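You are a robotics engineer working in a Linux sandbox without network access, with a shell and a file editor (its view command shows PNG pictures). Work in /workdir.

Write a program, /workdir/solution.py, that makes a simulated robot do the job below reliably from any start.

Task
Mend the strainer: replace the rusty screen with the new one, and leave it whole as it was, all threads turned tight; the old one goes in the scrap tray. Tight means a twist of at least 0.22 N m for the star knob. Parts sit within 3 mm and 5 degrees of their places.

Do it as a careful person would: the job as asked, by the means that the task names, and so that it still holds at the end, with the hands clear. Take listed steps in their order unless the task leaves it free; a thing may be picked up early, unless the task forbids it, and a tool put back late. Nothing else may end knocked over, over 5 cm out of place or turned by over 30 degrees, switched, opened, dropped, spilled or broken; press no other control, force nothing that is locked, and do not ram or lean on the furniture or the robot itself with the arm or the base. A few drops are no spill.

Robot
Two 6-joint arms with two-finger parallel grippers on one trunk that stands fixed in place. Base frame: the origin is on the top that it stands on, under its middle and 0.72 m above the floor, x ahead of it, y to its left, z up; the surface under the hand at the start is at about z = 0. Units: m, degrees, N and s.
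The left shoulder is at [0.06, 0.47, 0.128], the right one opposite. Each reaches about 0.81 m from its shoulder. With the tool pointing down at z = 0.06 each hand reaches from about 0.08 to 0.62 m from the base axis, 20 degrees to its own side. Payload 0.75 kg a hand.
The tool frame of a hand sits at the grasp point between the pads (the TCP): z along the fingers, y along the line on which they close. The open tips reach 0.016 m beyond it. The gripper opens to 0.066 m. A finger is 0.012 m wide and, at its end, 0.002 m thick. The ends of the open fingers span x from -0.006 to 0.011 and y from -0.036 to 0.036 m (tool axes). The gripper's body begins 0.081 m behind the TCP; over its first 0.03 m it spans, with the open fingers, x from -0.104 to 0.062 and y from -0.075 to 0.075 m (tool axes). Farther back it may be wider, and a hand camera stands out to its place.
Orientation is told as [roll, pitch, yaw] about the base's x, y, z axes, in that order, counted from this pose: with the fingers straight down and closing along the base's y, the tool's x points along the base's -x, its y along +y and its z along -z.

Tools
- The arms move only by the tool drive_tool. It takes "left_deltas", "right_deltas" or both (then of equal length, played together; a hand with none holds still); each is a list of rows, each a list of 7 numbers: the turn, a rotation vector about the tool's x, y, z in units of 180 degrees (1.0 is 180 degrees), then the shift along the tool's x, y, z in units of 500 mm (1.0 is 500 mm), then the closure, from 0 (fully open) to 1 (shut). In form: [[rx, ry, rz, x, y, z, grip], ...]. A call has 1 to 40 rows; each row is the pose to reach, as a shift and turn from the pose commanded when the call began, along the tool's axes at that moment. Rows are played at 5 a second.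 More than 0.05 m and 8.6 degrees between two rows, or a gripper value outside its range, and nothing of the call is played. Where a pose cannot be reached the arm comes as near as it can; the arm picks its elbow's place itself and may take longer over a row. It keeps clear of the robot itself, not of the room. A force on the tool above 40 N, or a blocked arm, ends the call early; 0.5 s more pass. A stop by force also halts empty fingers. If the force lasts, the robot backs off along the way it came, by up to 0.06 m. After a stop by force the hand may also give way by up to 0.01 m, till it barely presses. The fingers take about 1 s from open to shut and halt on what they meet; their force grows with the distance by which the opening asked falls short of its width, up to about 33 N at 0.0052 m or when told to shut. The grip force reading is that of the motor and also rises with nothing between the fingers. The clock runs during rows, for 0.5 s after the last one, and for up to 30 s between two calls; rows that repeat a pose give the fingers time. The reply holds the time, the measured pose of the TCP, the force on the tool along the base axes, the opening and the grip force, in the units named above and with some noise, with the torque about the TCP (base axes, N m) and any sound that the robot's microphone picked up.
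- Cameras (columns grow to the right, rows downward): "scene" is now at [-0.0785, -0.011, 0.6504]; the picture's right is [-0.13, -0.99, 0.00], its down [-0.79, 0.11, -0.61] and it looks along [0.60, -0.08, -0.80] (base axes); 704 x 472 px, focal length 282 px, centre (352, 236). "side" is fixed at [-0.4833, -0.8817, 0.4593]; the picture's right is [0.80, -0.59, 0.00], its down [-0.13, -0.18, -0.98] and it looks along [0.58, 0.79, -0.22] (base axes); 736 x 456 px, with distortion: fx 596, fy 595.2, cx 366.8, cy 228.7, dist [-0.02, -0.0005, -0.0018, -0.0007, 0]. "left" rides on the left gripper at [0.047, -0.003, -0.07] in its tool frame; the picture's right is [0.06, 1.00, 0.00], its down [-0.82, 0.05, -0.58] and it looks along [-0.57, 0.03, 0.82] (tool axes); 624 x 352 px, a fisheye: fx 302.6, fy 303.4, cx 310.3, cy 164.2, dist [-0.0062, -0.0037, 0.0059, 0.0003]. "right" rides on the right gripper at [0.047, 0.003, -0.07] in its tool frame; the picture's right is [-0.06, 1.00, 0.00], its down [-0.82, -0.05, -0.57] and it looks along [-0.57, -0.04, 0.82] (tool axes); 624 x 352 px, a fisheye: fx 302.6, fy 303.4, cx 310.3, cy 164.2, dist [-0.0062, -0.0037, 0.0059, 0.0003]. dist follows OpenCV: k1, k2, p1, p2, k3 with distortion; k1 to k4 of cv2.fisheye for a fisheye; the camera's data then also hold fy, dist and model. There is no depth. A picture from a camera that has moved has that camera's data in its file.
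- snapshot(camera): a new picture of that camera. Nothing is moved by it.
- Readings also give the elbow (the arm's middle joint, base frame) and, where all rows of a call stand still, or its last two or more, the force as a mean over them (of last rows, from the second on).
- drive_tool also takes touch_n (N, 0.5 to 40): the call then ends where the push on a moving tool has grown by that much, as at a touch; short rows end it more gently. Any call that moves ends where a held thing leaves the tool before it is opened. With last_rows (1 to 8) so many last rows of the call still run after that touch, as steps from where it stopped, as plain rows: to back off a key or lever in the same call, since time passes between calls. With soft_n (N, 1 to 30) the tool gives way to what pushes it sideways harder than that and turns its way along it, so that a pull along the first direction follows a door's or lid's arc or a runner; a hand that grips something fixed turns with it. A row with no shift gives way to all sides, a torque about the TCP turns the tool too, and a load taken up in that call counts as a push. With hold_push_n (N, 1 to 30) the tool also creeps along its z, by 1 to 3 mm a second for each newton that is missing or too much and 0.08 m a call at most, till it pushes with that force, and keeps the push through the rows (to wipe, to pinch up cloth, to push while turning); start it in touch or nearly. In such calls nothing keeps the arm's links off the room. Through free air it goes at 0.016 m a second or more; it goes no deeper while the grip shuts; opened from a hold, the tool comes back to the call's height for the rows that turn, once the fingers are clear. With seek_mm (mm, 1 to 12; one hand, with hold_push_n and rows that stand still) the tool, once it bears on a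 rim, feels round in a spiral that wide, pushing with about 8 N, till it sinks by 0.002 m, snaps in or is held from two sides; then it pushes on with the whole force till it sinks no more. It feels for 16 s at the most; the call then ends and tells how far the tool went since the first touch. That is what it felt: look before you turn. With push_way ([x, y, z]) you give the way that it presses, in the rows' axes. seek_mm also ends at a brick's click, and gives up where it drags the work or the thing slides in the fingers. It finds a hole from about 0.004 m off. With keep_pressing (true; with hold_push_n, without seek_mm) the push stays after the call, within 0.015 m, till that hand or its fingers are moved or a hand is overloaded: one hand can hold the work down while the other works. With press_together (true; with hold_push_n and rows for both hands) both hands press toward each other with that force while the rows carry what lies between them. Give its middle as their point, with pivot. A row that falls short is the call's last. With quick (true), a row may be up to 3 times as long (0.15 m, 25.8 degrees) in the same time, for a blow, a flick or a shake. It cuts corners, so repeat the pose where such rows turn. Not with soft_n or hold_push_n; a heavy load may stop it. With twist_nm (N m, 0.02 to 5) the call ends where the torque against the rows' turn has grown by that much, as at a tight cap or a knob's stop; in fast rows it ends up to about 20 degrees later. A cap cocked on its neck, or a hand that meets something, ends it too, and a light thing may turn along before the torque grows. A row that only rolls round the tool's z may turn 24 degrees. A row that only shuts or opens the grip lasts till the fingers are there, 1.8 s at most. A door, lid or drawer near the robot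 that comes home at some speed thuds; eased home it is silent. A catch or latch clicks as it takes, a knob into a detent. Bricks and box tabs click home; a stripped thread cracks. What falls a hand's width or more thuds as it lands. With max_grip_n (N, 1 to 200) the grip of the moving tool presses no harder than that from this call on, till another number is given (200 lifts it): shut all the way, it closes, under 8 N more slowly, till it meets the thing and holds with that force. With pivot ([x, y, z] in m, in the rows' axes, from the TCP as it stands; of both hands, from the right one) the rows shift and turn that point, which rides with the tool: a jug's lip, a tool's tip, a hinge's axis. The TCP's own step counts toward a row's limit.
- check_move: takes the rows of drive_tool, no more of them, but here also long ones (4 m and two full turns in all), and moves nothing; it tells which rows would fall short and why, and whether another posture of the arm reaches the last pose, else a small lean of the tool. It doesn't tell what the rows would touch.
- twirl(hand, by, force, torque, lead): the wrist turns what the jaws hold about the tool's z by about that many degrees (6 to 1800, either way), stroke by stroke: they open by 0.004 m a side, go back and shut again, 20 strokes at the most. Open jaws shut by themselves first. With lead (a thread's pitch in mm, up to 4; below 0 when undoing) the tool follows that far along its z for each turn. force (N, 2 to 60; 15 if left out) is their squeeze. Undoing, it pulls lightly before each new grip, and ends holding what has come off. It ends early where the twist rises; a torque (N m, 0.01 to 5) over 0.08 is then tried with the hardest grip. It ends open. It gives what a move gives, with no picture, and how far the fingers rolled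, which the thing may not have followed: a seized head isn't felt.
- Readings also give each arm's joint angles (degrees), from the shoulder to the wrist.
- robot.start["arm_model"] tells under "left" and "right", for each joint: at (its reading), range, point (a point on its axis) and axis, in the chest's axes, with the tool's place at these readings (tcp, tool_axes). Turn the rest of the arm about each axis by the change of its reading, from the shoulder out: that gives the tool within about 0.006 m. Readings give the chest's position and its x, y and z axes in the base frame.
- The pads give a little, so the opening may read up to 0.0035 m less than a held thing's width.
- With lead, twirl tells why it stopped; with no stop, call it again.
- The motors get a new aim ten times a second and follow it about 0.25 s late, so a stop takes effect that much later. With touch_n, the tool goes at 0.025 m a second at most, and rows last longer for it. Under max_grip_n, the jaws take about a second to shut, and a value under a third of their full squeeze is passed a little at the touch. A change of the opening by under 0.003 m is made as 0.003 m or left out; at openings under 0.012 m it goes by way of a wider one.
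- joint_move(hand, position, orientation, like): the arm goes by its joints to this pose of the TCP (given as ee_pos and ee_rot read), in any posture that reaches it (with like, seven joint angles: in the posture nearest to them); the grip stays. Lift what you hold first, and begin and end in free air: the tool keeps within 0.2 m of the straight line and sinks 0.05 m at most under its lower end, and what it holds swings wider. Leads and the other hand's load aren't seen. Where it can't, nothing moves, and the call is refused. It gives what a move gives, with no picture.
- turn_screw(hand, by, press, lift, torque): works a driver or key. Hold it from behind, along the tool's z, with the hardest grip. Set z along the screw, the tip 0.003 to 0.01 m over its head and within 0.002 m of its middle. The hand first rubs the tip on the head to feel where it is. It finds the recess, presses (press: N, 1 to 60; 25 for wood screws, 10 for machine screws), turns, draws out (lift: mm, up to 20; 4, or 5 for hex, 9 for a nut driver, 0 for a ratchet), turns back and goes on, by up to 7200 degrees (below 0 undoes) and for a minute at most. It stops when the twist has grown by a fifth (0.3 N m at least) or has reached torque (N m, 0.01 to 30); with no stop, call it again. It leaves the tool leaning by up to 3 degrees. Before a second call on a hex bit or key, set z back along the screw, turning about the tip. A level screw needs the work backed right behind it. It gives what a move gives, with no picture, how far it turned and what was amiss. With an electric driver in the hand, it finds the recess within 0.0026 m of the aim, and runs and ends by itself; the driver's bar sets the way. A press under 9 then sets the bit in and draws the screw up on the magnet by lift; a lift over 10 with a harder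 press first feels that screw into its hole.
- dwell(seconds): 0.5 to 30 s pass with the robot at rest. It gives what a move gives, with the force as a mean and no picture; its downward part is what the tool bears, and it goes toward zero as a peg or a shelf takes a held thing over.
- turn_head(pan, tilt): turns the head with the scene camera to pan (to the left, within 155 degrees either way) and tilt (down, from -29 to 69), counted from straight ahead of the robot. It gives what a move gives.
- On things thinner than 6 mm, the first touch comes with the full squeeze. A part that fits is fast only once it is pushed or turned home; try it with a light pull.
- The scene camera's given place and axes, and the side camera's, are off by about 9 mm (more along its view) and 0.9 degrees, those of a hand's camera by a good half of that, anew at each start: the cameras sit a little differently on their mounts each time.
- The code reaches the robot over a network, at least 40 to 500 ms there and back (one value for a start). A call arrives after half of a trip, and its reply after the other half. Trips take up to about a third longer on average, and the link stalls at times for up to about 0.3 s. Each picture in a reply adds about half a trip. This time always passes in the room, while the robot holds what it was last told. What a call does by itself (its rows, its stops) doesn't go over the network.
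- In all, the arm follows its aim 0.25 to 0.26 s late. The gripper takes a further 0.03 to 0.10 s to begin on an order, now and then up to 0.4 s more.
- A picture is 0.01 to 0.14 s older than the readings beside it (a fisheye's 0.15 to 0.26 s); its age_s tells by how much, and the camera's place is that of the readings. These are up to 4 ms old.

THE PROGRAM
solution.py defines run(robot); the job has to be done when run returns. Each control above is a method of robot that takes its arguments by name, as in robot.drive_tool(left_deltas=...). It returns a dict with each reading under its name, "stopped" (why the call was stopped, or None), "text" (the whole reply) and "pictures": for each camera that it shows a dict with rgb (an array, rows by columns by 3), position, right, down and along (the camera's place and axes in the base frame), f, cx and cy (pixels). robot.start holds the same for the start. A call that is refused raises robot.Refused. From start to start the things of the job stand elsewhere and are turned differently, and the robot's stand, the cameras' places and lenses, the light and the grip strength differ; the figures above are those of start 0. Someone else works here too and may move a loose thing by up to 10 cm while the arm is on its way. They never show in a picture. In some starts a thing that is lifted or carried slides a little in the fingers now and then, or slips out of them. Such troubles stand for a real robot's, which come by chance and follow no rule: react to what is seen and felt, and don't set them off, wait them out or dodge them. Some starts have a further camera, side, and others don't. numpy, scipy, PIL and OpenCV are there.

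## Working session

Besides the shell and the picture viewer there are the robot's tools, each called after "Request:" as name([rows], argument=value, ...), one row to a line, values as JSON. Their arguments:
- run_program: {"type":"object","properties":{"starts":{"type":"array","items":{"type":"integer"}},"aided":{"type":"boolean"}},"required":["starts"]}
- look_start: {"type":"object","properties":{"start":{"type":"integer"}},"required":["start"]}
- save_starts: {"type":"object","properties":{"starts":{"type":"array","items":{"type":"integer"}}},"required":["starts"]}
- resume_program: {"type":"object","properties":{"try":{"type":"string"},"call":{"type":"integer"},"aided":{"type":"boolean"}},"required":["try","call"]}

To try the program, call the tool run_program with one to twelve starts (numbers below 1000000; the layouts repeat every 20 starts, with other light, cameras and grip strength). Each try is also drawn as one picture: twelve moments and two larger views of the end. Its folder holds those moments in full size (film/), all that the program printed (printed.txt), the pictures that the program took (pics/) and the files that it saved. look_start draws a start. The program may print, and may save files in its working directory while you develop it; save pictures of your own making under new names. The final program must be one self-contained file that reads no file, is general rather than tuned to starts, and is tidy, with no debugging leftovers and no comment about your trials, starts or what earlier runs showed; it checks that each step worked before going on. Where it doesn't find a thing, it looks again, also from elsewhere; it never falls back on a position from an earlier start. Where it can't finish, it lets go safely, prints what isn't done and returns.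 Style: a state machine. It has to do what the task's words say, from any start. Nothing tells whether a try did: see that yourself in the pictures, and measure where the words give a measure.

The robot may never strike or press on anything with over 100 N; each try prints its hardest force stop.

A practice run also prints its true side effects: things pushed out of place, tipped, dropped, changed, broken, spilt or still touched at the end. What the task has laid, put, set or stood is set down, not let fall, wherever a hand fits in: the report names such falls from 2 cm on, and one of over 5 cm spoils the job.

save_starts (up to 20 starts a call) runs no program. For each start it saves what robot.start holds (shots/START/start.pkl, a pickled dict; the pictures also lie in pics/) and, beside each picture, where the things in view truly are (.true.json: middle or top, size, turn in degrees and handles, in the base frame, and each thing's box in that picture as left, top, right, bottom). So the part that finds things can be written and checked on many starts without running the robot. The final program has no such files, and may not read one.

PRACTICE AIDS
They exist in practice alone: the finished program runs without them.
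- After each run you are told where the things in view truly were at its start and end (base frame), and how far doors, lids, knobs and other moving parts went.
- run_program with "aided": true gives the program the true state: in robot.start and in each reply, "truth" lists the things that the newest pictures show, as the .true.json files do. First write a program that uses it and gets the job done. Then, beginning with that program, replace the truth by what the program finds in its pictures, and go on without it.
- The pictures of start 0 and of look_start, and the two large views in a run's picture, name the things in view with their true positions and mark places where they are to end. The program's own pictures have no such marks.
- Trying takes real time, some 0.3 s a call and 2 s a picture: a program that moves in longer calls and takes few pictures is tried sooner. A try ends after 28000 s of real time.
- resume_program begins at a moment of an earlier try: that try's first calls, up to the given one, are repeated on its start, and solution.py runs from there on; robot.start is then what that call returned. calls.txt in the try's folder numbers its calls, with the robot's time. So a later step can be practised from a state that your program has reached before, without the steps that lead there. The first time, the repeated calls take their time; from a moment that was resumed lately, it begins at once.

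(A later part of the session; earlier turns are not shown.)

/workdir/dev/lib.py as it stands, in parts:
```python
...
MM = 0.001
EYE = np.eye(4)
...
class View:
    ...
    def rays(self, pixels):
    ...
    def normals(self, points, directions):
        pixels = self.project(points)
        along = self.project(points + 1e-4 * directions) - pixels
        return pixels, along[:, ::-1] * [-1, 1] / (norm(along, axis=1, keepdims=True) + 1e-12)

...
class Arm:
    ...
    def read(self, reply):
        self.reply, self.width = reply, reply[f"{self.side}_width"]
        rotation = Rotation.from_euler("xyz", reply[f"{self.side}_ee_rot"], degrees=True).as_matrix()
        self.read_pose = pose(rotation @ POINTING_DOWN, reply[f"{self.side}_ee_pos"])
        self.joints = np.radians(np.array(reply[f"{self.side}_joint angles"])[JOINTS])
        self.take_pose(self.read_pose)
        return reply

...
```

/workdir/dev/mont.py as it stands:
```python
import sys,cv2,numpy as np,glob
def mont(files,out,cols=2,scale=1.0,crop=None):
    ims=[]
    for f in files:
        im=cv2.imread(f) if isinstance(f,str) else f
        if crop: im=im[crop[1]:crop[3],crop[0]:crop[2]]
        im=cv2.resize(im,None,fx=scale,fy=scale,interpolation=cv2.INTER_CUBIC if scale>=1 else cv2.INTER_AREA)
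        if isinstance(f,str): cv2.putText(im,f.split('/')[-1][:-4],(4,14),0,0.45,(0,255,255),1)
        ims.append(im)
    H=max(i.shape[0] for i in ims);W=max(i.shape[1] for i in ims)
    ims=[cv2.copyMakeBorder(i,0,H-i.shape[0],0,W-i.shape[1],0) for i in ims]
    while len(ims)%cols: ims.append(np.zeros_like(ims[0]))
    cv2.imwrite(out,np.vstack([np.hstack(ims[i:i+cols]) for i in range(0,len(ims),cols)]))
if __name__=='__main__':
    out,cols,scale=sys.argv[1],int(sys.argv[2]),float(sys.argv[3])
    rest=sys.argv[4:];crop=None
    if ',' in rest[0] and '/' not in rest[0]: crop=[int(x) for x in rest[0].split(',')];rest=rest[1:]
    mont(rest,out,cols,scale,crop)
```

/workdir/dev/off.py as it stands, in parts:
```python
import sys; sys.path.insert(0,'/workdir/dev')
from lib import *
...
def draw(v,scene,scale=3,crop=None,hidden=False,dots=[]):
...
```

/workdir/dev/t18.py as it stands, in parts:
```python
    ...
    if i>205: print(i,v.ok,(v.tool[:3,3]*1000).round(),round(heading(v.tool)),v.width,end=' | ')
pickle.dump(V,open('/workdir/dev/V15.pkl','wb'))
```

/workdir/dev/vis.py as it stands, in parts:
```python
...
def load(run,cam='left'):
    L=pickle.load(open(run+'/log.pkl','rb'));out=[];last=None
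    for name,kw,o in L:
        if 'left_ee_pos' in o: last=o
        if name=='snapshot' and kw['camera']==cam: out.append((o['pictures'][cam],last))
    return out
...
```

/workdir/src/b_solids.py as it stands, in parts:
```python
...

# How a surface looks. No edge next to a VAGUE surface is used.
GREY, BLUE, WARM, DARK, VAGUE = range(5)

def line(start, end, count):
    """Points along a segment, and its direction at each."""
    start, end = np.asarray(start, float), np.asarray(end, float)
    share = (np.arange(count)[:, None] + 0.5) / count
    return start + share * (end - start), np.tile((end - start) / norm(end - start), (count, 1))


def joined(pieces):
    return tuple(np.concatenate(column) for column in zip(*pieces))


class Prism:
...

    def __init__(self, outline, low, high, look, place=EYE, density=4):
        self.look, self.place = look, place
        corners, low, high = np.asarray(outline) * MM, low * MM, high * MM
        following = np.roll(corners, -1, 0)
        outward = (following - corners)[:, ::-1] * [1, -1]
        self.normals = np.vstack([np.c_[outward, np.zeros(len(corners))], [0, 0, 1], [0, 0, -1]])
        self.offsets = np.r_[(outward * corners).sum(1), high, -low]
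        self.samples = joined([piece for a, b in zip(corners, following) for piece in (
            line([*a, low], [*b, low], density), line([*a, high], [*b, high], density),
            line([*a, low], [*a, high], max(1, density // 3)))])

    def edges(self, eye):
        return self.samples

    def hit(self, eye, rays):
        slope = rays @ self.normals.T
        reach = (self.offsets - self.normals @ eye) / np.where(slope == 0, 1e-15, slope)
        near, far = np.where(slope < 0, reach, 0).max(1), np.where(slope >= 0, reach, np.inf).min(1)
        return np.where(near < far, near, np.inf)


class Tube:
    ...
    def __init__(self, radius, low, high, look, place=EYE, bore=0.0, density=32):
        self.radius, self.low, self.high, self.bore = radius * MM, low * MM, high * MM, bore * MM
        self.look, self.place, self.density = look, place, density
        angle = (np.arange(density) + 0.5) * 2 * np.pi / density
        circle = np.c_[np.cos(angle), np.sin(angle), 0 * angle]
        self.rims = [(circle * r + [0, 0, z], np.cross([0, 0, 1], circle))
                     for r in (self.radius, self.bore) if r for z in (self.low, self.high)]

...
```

```bash
cd /workdir; cat dev/x1.py dev/e13.py dev/e14.py; ls runs; ls shots/0 shots/0/pics
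```

```text
def turn_off(a, y, yaws):
    z = 0.127
    a.set_opening(0.048)
    a.move(above((0, y, 0.155), yaws[0])); a.settle(above((0, y, 0.15), yaws[0]), 0.001)
    a.move(above((0, y, z), yaws[0]), stride=0.006)
    for i in range(30):
        T = above((0, y, z), yaws[0])
        for k in range(3):
            if norm(a.off(T) * [1, 1, 0.5]) > 0.0012: a.move(T)
        a.set_opening(0, max_grip_n=200)
        z0 = a.tool[2, 3]
        roll(a, yaws[1])
        a.nudge_by([shift(z=-0.006), shift(z=-0.012)])
        if a.tool[2, 3] - z0 > 0.003: break
        a.nudge_by([shift(z=0.012)])
        a.set_opening(0.048)
        roll(a, yaws[0])
        z += 0.00125 / 2
    show(a, f'off after {i + 1}')
    a.move(raised(a.tool, 0.025), stride=0.005)
def put(a, p, yaw, high):
    a.move(above((*a.tool[:2, 3], high), heading(a.tool)), above((*p[:2], high), yaw), above((*p[:2], p[2] + 0.012), yaw))
    a.move(above((*p[:2], p[2] - 0.003), yaw), stride=0.003); show(a, 'put')
    a.set_opening(0.066); a.move(above((*p[:2], high), yaw))
def start(robot):
    c = truth(robot.start, 'strainer cover')[0]['centre']
    a, b = (Arm(robot, s, shift(-c[0] + 0.005, -c[1] - 0.005)) for s in ('left', 'right'))
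    knobs = [k for y in (-STUD_Y, STUD_Y) for k in placed(KNOB, shift(0, y, 0.107))]
    rest = placed(COVER, shift(z=0.056)) + placed(BAR, shift(z=0.093))
    park = {a: above((0.22 - c[0], 0.3 - c[1], 0.3), 0), b: above((0.22 - c[0], -0.3 - c[1], 0.3), 0)}
    a.move(park[a])
    for p, yaw in (((-0.03, 0.0, 0.22), 0), ((0.03, 0, 0.19), 150), ((0, -0.08, 0.2), 90), ((0, -0.056, 0.16), 90)):
        b.move(above(p, yaw)); v = b.look(); ok = b.sight(v, placed(BODY) + knobs, rest); show(b, ok)
    turn_off(b, -STUD_Y, (-90, 90))
    put(b, (-0.06, -0.16, 0.020), 90, 0.16)
    b.move(park[b]); knobs = knobs[3:]
    for p, yaw in (((-0.03, 0.0, 0.22), 0), ((0.03, 0, 0.19), -150), ((0, 0.08, 0.2), -90), ((0, 0.056, 0.16), -90)):
        a.move(above(p, yaw)); v = a.look(); ok = a.sight(v, placed(BODY) + knobs, rest); show(a, ok)
    turn_off(a, STUD_Y, (-90, 90))
    put(a, (-0.08, 0.24, 0.020), 0, 0.16)
    return a, b, park
def turn_off(a, y, yaws):
    z = 0.127
    a.set_opening(0.048)
    a.move(above((0, y, 0.155), yaws[0])); a.settle(above((0, y, 0.15), yaws[0]), 0.001)
    a.move(above((0, y, z), yaws[0]), stride=0.006)
    for i in range(30):
        T = above((0, y, z), yaws[0])
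        for k in range(3):
            if norm(a.off(T) * [1, 1, 0.5]) > 0.0012: a.move(T)
        a.set_opening(0, max_grip_n=200)
        z0 = a.tool[2, 3]
        roll(a, yaws[1])
        a.nudge_by([shift(z=-0.006), shift(z=-0.012)])
        if a.tool[2, 3] - z0 > 0.003: break
        a.nudge_by([shift(z=0.012)])
        a.set_opening(0.048)
        roll(a, yaws[0])
        z += 0.00125 / 2
    show(a, f'off after {i + 1}')
    a.move(raised(a.tool, 0.025), stride=0.005)
def put(a, p, yaw, high):
    a.move(above((*a.tool[:2, 3], high), heading(a.tool)), above((*p[:2], high), yaw), above((*p[:2], p[2] + 0.012), yaw))
    a.move(above((*p[:2], p[2] - 0.003), yaw), stride=0.003); show(a, 'put')
    a.set_opening(0.066); a.move(above((*p[:2], high), yaw))
def start(robot):
    c = truth(robot.start, 'strainer cover')[0]['centre']
    a, b = (Arm(robot, s, shift(-c[0] + 0.005, -c[1] - 0.005)) for s in ('left', 'right'))
    knobs = [k for y in (-STUD_Y, STUD_Y) for k in placed(KNOB, shift(0, y, 0.107))]
    rest = placed(COVER, shift(z=0.056)) + placed(BAR, shift(z=0.093))
    park = {a: above((0.22 - c[0], 0.3 - c[1], 0.3), 0), b: above((0.22 - c[0], -0.3 - c[1], 0.3), 0)}
    a.move(park[a])
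    for p, yaw in (((-0.03, 0.0, 0.22), 0), ((0.03, 0, 0.19), 150), ((0, -0.08, 0.2), 90), ((0, -0.056, 0.16), 90)):
        b.move(above(p, yaw)); v = b.look(); ok = b.sight(v, placed(BODY) + knobs, rest); show(b, ok)
    turn_off(b, -STUD_Y, (-90, 90))
    put(b, (-0.06, -0.16, 0.020), 90, 0.16)
    b.move(park[b]); knobs = knobs[3:]
    for p, yaw in (((-0.03, 0.0, 0.22), 0), ((0.03, 0, 0.19), -150), ((0, 0.08, 0.2), -90), ((0, 0.056, 0.16), -90)):
        a.move(above(p, yaw)); v = a.look(); ok = a.sight(v, placed(BODY) + knobs, rest); show(a, ok)
    turn_off(a, STUD_Y, (-90, 90))
    put(a, (-0.08, 0.24, 0.020), 0, 0.16)
    return a, b, park
def run(robot):
    robot = Logged(robot)
    try:
        a, b, park = start(robot)
        show(a, 'MARK')
        for p, yaw in (((0, 0.056, 0.15), -90), ((0.0, 0.056, 0.14), 0), ((0, 0, 0.16), -90)):
            a.move(above(p, yaw)); a.look()
        a.set_opening(0.045); a.settle(above((0, 0, 0.13), -90), 0.0005); a.move(above((0, 0, 0.112), -90), stride=0.004); show(a, 'at bar')
        a.set_opening(0, max_grip_n=200); show(a, 'grip'); a.look()
        a.move(above((0, 0, 0.12), -90), stride=0.003); show(a, 'lift', tr(a.reply, 'clamp bar'))
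        for d in (shift(y=0.006), shift(y=-0.012), shift(y=0.006), shift(x=0.01), shift(x=-0.02), shift(x=0.01), turn('z', 4), turn('z', -8), turn('z', 4)):
            a.nudge_by([between(EYE, d, s) for s in (.25, .5, .75, 1)]); show(a, 'wiggle')
        a.move(above((0, 0, 0.15), -90), stride=0.003); show(a, 'lift', tr(a.reply, 'clamp bar')); a.look()
        a.move(above((0, 0, 0.19), -90)); a.look()
        put(a, (0.11, 0.1, 0.019), -90, 0.16); a.look()
        for p, yaw in (((0, 0.03, 0.16), -90), ((0.0, 0.0, 0.15), 0), ((0, 0, 0.14), -45)):
            a.move(above(p, yaw)); a.look()
        show(a, 'MARK')
        a.settle(above((0, 0, 0.13), -60), 0.0005); a.move(above((0, 0, 0.09), -60), stride=0.004); show(a, 'at cover')
        a.set_opening(0, max_grip_n=200); show(a, 'grip'); a.look()
        a.move(above((0, 0, 0.095), -60), stride=0.003); show(a, 'lift', tr(a.reply, 'strainer cover'))
        a.move(above((0, 0, 0.17), -60), stride=0.004); show(a, 'lift', tr(a.reply, 'strainer cover')); a.look()
        put(a, (-0.09, 0.13, 0.034), -60, 0.17); a.look()
        for p, yaw in (((0, 0.03, 0.16), -90), ((0.0, 0.0, 0.15), 0), ((0, 0, 0.13), -45)):
            a.move(above(p, yaw)); a.look()
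        show(a, 'MARK'); print(a.reply['truth'])
    except Trouble as e: print(e)
    finally:
        robot.save()
def turn_off(a, y, yaws):
    z = 0.127
    a.set_opening(0.048)
    a.move(above((0, y, 0.155), yaws[0])); a.settle(above((0, y, 0.15), yaws[0]), 0.001)
    a.move(above((0, y, z), yaws[0]), stride=0.006)
    for i in range(30):
        T = above((0, y, z), yaws[0])
        for k in range(3):
            if norm(a.off(T) * [1, 1, 0.5]) > 0.0012: a.move(T)
        a.set_opening(0, max_grip_n=200)
        z0 = a.tool[2, 3]
        roll(a, yaws[1])
        a.nudge_by([shift(z=-0.006), shift(z=-0.012)])
        if a.tool[2, 3] - z0 > 0.003: break
        a.nudge_by([shift(z=0.012)])
        a.set_opening(0.048)
        roll(a, yaws[0])
        z += 0.00125 / 2
    show(a, f'off after {i + 1}')
    a.move(raised(a.tool, 0.025), stride=0.005)
def put(a, p, yaw, high):
    a.move(above((*a.tool[:2, 3], high), heading(a.tool)), above((*p[:2], high), yaw), above((*p[:2], p[2] + 0.012), yaw))
    a.move(above((*p[:2], p[2] - 0.003), yaw), stride=0.003); show(a, 'put')
    a.set_opening(0.066); a.move(above((*p[:2], high), yaw))
def start(robot):
    c = truth(robot.start, 'strainer cover')[0]['centre']
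    a, b = (Arm(robot, s, shift(-c[0] + 0.005, -c[1] - 0.005)) for s in ('left', 'right'))
    knobs = [k for y in (-STUD_Y, STUD_Y) for k in placed(KNOB, shift(0, y, 0.107))]
    rest = placed(COVER, shift(z=0.056)) + placed(BAR, shift(z=0.093))
    park = {a: above((0.22 - c[0], 0.3 - c[1], 0.3), 0), b: above((0.22 - c[0], -0.3 - c[1], 0.3), 0)}
    a.move(park[a])
    for p, yaw in (((-0.03, 0.0, 0.22), 0), ((0.03, 0, 0.19), 150), ((0, -0.08, 0.2), 90), ((0, -0.056, 0.16), 90)):
        b.move(above(p, yaw)); v = b.look(); ok = b.sight(v, placed(BODY) + knobs, rest); show(b, ok)
    turn_off(b, -STUD_Y, (-90, 90))
    put(b, (-0.06, -0.16, 0.020), 90, 0.16)
    b.move(park[b]); knobs = knobs[3:]
    for p, yaw in (((-0.03, 0.0, 0.22), 0), ((0.03, 0, 0.19), -150), ((0, 0.08, 0.2), -90), ((0, 0.056, 0.16), -90)):
        a.move(above(p, yaw)); v = a.look(); ok = a.sight(v, placed(BODY) + knobs, rest); show(a, ok)
    turn_off(a, STUD_Y, (-90, 90))
    put(a, (-0.08, 0.24, 0.020), 0, 0.16)
    return a, b, park
def run(robot):
    robot = Logged(robot, '014_start8', 264)
    try:
        a, b, park = start(robot)
        show(a, 'MARK')
        for p, yaw in (((0, 0.056, 0.15), -90), ((0.0, 0.056, 0.14), 0), ((0, 0, 0.16), -90)):
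            a.move(above(p, yaw)); a.look()
        a.set_opening(0.045); a.settle(above((0, 0, 0.13), -90), 0.0005); a.move(above((0, 0, 0.112), -90), stride=0.004); show(a, 'at bar')
        a.set_opening(0, max_grip_n=200); show(a, 'grip'); a.look()
        a.move(above((0, 0, 0.12), -90), stride=0.003); show(a, 'lift', tr(a.reply, 'clamp bar'))
        for d in (shift(y=0.006), shift(y=-0.012), shift(y=0.006), shift(x=0.01), shift(x=-0.02), shift(x=0.01), turn('z', 4), turn('z', -8), turn('z', 4)):
            a.nudge_by([between(EYE, d, s) for s in (.25, .5, .75, 1)]); show(a, 'wiggle')
        a.move(above((0, 0, 0.15), -90), stride=0.003); show(a, 'lift', tr(a.reply, 'clamp bar')); a.look()
        a.move(above((0, 0, 0.19), -90)); a.look()
        put(a, (0.11, 0.1, 0.019), -90, 0.16); a.look()
        for p, yaw in (((0, 0.03, 0.16), -90), ((0.0, 0.0, 0.15), 0), ((0, 0, 0.14), -45)):
            a.move(above(p, yaw)); a.look()
        show(a, 'MARK')
        a.settle(above((0, 0, 0.13), -60), 0.0005); a.move(above((0, 0, 0.09), -60), stride=0.004); show(a, 'at cover')
        a.set_opening(0, max_grip_n=200); show(a, 'grip'); a.look()
        a.move(above((0, 0, 0.095), -60), stride=0.003); show(a, 'lift', tr(a.reply, 'strainer cover'))
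        a.move(above((0, 0, 0.17), -60), stride=0.004); show(a, 'lift', tr(a.reply, 'strainer cover')); a.look()
        put(a, (-0.09, 0.13, 0.034), -60, 0.17); a.look()
        for p, yaw in (((0, 0.03, 0.16), -90), ((0.0, 0.0, 0.15), 0), ((0, 0, 0.13), -45)):
            a.move(above(p, yaw)); a.look()
        show(a, 'MARK')
        c = np.array([0.2, 0, 0])
        def where(name, k=0):
            return np.array(tr(a.robot.log[-1][2], name)[k][0]) - c
        def grab(h, p, yaw, w, high):
            h.move(above((*p[:2], high), yaw)); h.set_opening(w)
            h.move(above((*p[:2], p[2] + 0.04), yaw)); h.look()
            h.settle(above((*p[:2], p[2] + 0.03), yaw), 0.0006); h.move(above(p, yaw), stride=0.005)
            h.set_opening(0, max_grip_n=200); show(h, 'grip'); v = h.look(); T = h.tool
            h.move(above((*p[:2], high), yaw), stride=0.008); h.look()
            return T, v
        def seat(h, T, hover, name, k=0):
            h.move(raised(T, hover + 0.03)); h.look(); n = h.settle(raised(T, hover), 0.0003); show(h, f'hover {n}')
            h.move(raised(T, -0.003), stride=0.002); show(h, 'down', (h.off(T) * 1000, tr(h.reply, name)[k]))
            h.look()
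        a.move(raised(a.tool, 0.08), park[a])
        b.move(above((0, -0.05, 0.2), 90)); b.sight(b.look(), placed(BODY), [])
        grab(b, (0, 0, 0.082), 90, 0.055, 0.2)
        put(b, (0.09, -0.225, 0.070), 90, 0.2); b.look(); b.move(park[b])
        a.move(above((0.032, 0.284, 0.2), -90)); a.look()
        T, _ = grab(a, (0.032, 0.284, 0.066), -90, 0.055, 0.2)
        a.move(above((0.0, 0.03, 0.21), -90)); a.sight(a.look(), placed(BODY), placed([Tube(18, 0, 67, VAGUE)], a.tool @ shift(z=0.066) @ turn('x', 180)))
        seat(a, shift(-0.032, -0.284, 0.016) @ T, 0.045, 'new screen')
        a.set_opening(0.055); a.move(above((0, 0, 0.17), -90)); a.look()
        p = np.array([-0.088, 0.129, 0.034])
        T, _ = grab(a, p, -90, 0.066, 0.175)
        a.move(above((0, 0, 0.175), -90))
        seat(a, shift(-p[0], -p[1], 0.056) @ T, 0.032, 'strainer cover')
        a.set_opening(0.066); a.move(above((0, 0, 0.17), -90)); a.look()
        p = np.array([0.1106, 0.0985, 0.019])
        a.move(above((p[0], p[1] + 0.03, 0.12), -90)); a.look()
        T, _ = grab(a, p, -90, 0.045, 0.16)
        a.move(above((0.04, 0, 0.16), -90)); a.look()
        seat(a, shift(-p[0], -p[1], 0.093) @ T, 0.031, 'clamp bar')
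        a.set_opening(0.045); a.move(above((0, 0, 0.17), -90)); a.look(); show(a, 'MARK')
        p = np.array([-0.078, 0.238, 0.019])
        T, v = grab(a, p, 0, 0.05, 0.16)
        f = fit_part(v, KNOB, shift(*p[:2]), [], sigmas([0.3, 0.3, 1], [3, 3, 0.5]), (12, 8, 4, 2, 2)); held = inv(T) @ f.where
        print(f.share, f.agreeing, f.where[:3, 3] * 1000, held[:3, 3] * 1000)
        a.move(above((0, 0.056, 0.17), 90)); a.sight(a.look(), placed(BODY), placed(COVER, shift(z=0.056)) + placed(BAR, shift(z=0.093)) + placed(KNOB, a.tool @ held))
        T = shift(0, STUD_Y, 0.1145) @ turn('z', 90) @ inv(held)
        seat(a, T, 0.009, 'star knob')
        roll(a, -90, 10); show(a, 'rolled'); z = a.tool[2, 3]
        a.nudge_by([shift(z=-0.008), shift(z=-0.014)]); show(a, 'pulled')
        if a.tool[2, 3] - z > 0.003: return
        a.nudge_by([shift(z=0.01)])
        for i in range(20):
            a.set_opening(0.048); roll(a, 90); T = above((0, 0.056, z), 90)
            for k in range(3):
                if norm(a.off(T) * [1, 1, 0.5]) > 0.0012: a.move(T)
            a.set_opening(0, max_grip_n=200)
            roll(a, -90, 12, twist_nm=0.15); show(a, 'tighten') if i > 8 else 0
            z -= 0.00125 / 2
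            if a.reply['stopped'] or abs(a.reply['left_torque'][2]) > 0.2 or heading(a.tool) > -87: break
        for i in range(20):
            a.nudge_by([turn('z', 2)] * 3); show(a, 'more', (round(heading(a.command) - heading(a.read_pose), 1), tr(a.reply, 'star knob')[0][1]))
    except Trouble as e: print(e)
    finally:
        robot.save()
002_start7
003_start7
004_start8
005_start15
005_start7
006_start2
007_start2
008_start8
009_start8
010_start8
011_start21
011_start44
011_start8
012_start8
013_start44
013_start8
014_start8
015_start8
shots/0:
pics
start.pkl

shots/0/pics:
000_left.json
000_left.png
000_left.true.json
000_right.json
000_right.png
000_right.true.json
000_scene.json
000_scene.png
000_scene.true.json
000_side.json
000_side.png
000_side.true.json
```

```bash
cd /workdir; python3 dev/mont.py view/m1.png 2 0.8 shots/0/pics/000_scene.png shots/6/pics/000_scene.png shots/1/pics/000_scene.png shots/9/pics/000_scene.png
cat > dev/t19.py <<'E'
import sys; sys.path.insert(0,'/workdir/dev')
from off import *
V=pickle.load(open('/workdir/dev/V15.pkl','rb'))
print(sorted(V))
ims=[]
for i in (258,314,321,324,285,289,295,307,335,339,348,364,371,378,385):
    if i in V:
        im=V[i].rgb[...,::-1].copy(); cv2.putText(im,str(i),(5,30),0,1,(0,255,255),2); ims.append(im)
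mont(ims,'view/m2.png',3,0.7)
E
python3 dev/t19.py
```

```text
[3, 5, 7, 9, 101, 103, 105, 107, 209, 211, 213, 221, 233, 235, 240, 242, 244, 246, 250, 253, 258, 260, 262, 264, 267, 271, 275, 277, 282, 285, 289, 293, 295, 297, 299, 307, 310, 314, 319, 321, 324, 330, 333, 335, 339, 346, 348, 350, 352, 364, 367, 371, 376, 378, 380, 382, 387]
```

View /workdir/view/m1.png

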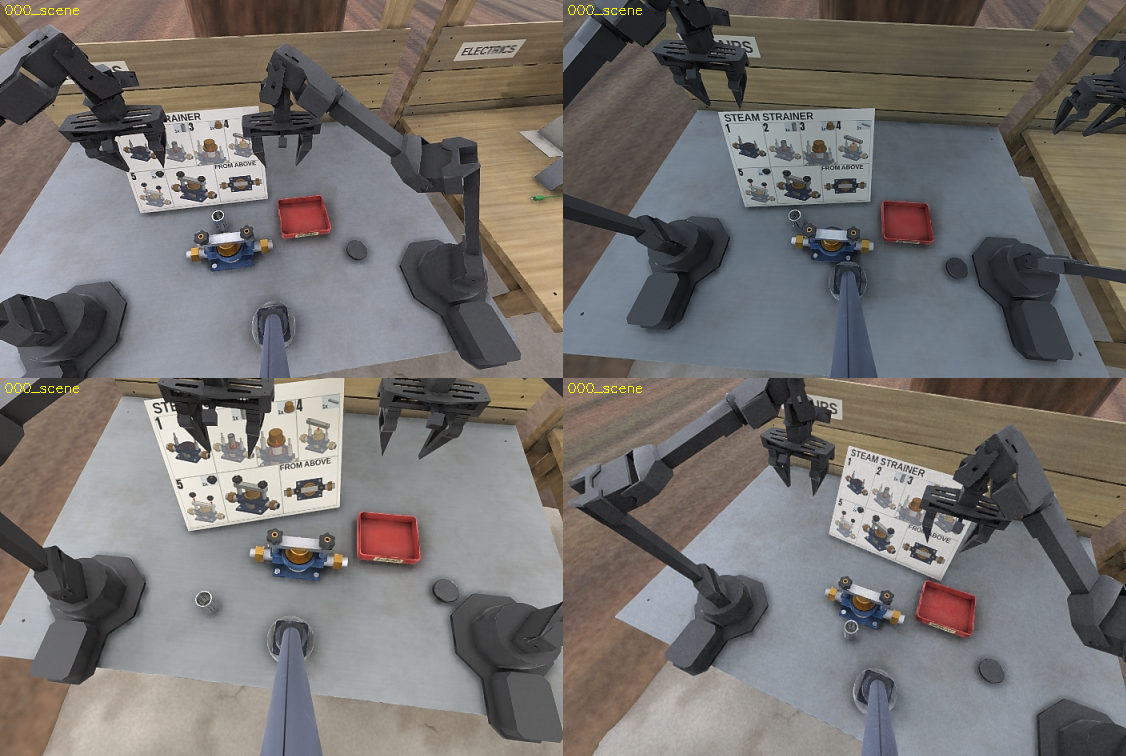

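View /workdir/view/m2.png

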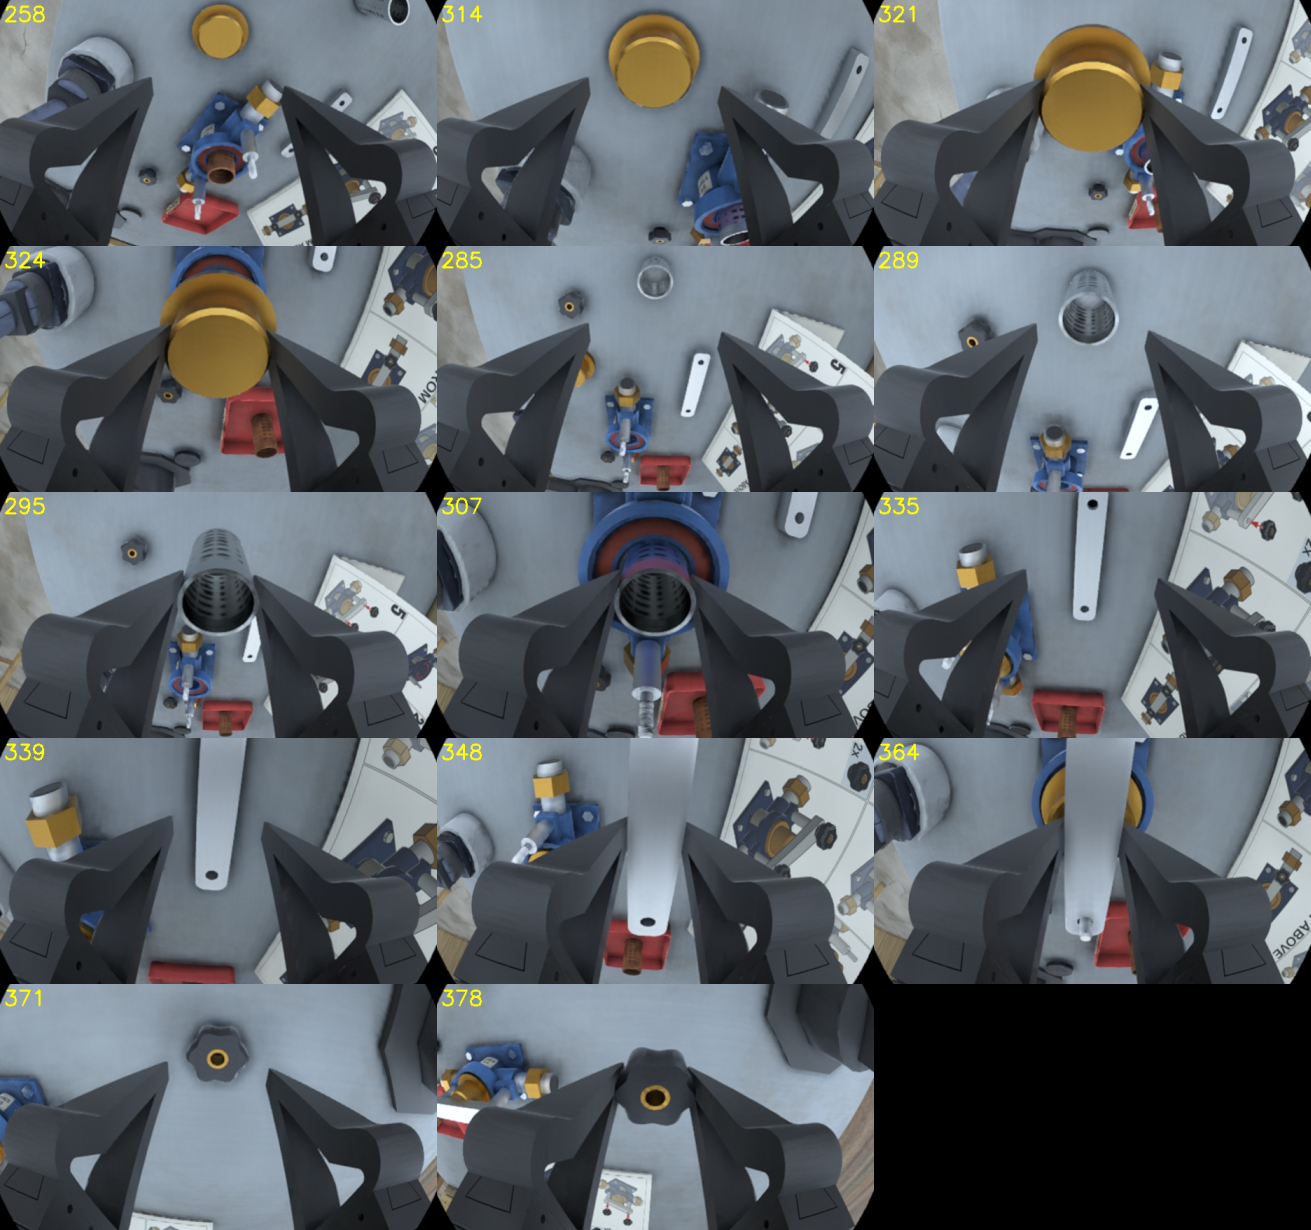

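```bash
cd /workdir; python3 - <<'E'
import re
p='src/b_solids.py'; s=open(p).read()
s=s.replace('''# How a surface looks. No edge next to a VAGUE surface is used.
GREY, BLUE, WARM, DARK, VAGUE = range(5)''','''# How a surface looks. METAL may be lighter or darker than GREY. No edge next to a VAGUE surface is used.
GREY, BLUE, WARM, DARK, BRIGHT, METAL, VAGUE = range(7)''')
s=s.replace('''        outward = (following - corners)[:, ::-1] * [1, -1]
''','''        outward = (following - corners)[:, ::-1] * [1, -1] / norm(following - corners, axis=1, keepdims=True)
''')
s=s.replace('''        self.samples = joined([piece for a, b in zip(corners, following) for piece in (
            line([*a, low], [*b, low], density), line([*a, high], [*b, high], density),
            line([*a, low], [*a, high], max(1, density // 3)))])

    def edges(self, eye):
        return self.samples
''','''        ends = [pair for a, b in zip(corners, following) for pair in (
            ([*a, low], [*b, low]), ([*a, high], [*b, high]), ([*a, low], [*a, high]))]
        self.samples = joined([line(a, b, int(norm(np.subtract(a, b)) / (spacing * MM) + 0.7)) for a, b in ends])

    def edges(self, eye):
        return self.samples

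    def distance(self, points):
        return (points @ self.normals.T - self.offsets).max(1)
''')
s=s.replace("def __init__(self, outline, low, high, look, place=EYE, density=4):","def __init__(self, outline, low, high, look, place=EYE, spacing=5):")
s=s.replace('''    def hit(self, eye, rays):
        a, b = (rays[:, :2]''','''    def distance(self, points):
        outside = np.c_[norm(points[:, :2], axis=1) - self.radius,
                        np.maximum(points[:, 2] - self.high, self.low - points[:, 2])]
        return norm(np.maximum(outside, 0), axis=1) + np.minimum(outside.max(1), 0)

    def hit(self, eye, rays):
        a, b = (rays[:, :2]''')
s=s.replace("share = (np.arange(count)[:, None] + 0.5) / count","share = (np.arange(count)[:, None] + 0.5) / max(count, 1)")
open(p,'w').write(s)
E
python3 - <<'E'
import json,glob
for s in (0,1):
    t=json.load(open(f'/workdir/shots/{s}/pics/000_scene.true.json'))
    for x in (t if isinstance(t,list) else t['things']): print(x)
E
cat > dev/t20.py <<'E'
import sys; sys.path.insert(0,'/workdir/dev')
from off import *
V=pickle.load(open('/workdir/dev/V15.pkl','rb'))
ims=[draw(V[371],[],4,(250,40,370,160)),draw(V[378],[],3,(230,80,390,240)),draw(V[348],[],3,(220,160,380,320)),draw(V[339],[],4,(240,120,360,240)),draw(V[324],[],2,(190,10,430,250)),draw(V[314],[],3,(230,10,390,170))]
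mont(ims,'view/m2.png',3,0.8)
E
python3 dev/t20.py
```

```text
{'name': 'new screen', 'centre': [0.294, 0.133, 0.034], 'size': [0.035, 0.035, 0.067], 'yaw': -38.0, 'tilt': 0, 'foot_top_z': [0.0, 0.067], 'box': [265, 263, 285, 289]}
{'name': 'strainer cover', 'centre': [0.2, 0.1, 0.075], 'size': [0.064, 0.064, 0.037], 'yaw': -90.0, 'tilt': 0, 'foot_top_z': [0.056, 0.093], 'box': [271, 290, 301, 321]}
{'name': 'clamp bar', 'centre': [0.2, 0.1, 0.1], 'size': [0.144, 0.025, 0.014], 'yaw': -90.0, 'tilt': 0, 'foot_top_z': [0.093, 0.107], 'box': [246, 290, 318, 310]}
{'name': 'star knob', 'centre': [0.2, 0.156, 0.118], 'size': [0.037, 0.032, 0.023], 'yaw': -90.0, 'tilt': 0, 'foot_top_z': [0.107, 0.13], 'box': [242, 287, 262, 307]}
{'name': 'star knob', 'centre': [0.2, 0.044, 0.118], 'size': [0.037, 0.032, 0.023], 'yaw': -90.0, 'tilt': 0, 'foot_top_z': [0.107, 0.13], 'box': [300, 281, 318, 301]}
{'name': 'scrap tray', 'top': [0.29, -0.125, 0.004], 'size': [0.144, 0.124], 'yaw': -90.0}
{'name': 'scrap tray', 'centre': [0.29, -0.125, 0.015], 'size': [0.15, 0.13, 0.03], 'yaw': -90.0, 'tilt': 0, 'foot_top_z': [0.0, 0.03], 'box': [347, 244, 414, 298]}
{'name': 'leaflet', 'centre': [0.475, 0.19, 0.133], 'size': [0.42, 0.193, 0.265], 'yaw': -89.0, 'tilt': 0, 'foot_top_z': [0.0, 0.265], 'box': [144, 132, 335, 266]}
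{'name': 'burner cap', 'centre': [0.16, -0.26, 0.009], 'size': [0.058, 0.058, 0.017], 'yaw': -102.0, 'tilt': 0, 'foot_top_z': [0.0, 0.017], 'box': [433, 300, 459, 326]}
{'name': 'new screen', 'centre': [0.061, 0.196, 0.034], 'size': [0.035, 0.035, 0.067], 'yaw': -41.0, 'tilt': 0, 'foot_top_z': [0.0, 0.067], 'box': [244, 266, 273, 295]}
{'name': 'strainer cover', 'centre': [0.2, 0.0, 0.075], 'size': [0.064, 0.064, 0.037], 'yaw': -90.0, 'tilt': 0, 'foot_top_z': [0.056, 0.093], 'box': [357, 199, 391, 233]}
{'name': 'clamp bar', 'centre': [0.2, 0.0, 0.1], 'size': [0.144, 0.025, 0.014], 'yaw': -90.0, 'tilt': 0, 'foot_top_z': [0.093, 0.107], 'box': [334, 197, 416, 219]}
{'name': 'star knob', 'centre': [0.2, 0.056, 0.118], 'size': [0.037, 0.032, 0.023], 'yaw': -90.0, 'tilt': 0, 'foot_top_z': [0.107, 0.13], 'box': [333, 187, 354, 209]}
{'name': 'star knob', 'centre': [0.2, -0.056, 0.118], 'size': [0.037, 0.032, 0.023], 'yaw': -90.0, 'tilt': 0, 'foot_top_z': [0.107, 0.13], 'box': [398, 193, 419, 216]}
{'name': 'scrap tray', 'top': [0.29, -0.225, 0.004], 'size': [0.144, 0.124], 'yaw': -90.0}
{'name': 'leaflet', 'centre': [0.412, 0.128, 0.133], 'size': [0.42, 0.193, 0.265], 'yaw': -73.0, 'tilt': 0, 'foot_top_z': [0.0, 0.265], 'box': [180, 0, 431, 192]}
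{'name': 'scrap tray', 'centre': [0.29, -0.225, 0.015], 'size': [0.15, 0.13, 0.03], 'yaw': -90.0, 'tilt': 0, 'foot_top_z': [0.0, 0.03], 'box': [446, 167, 526, 233]}
{'name': 'burner cap', 'centre': [0.16, -0.36, 0.009], 'size': [0.058, 0.058, 0.017], 'yaw': -102.0, 'tilt': 0, 'foot_top_z': [0.0, 0.017], 'box': [540, 251, 574, 281]}
```

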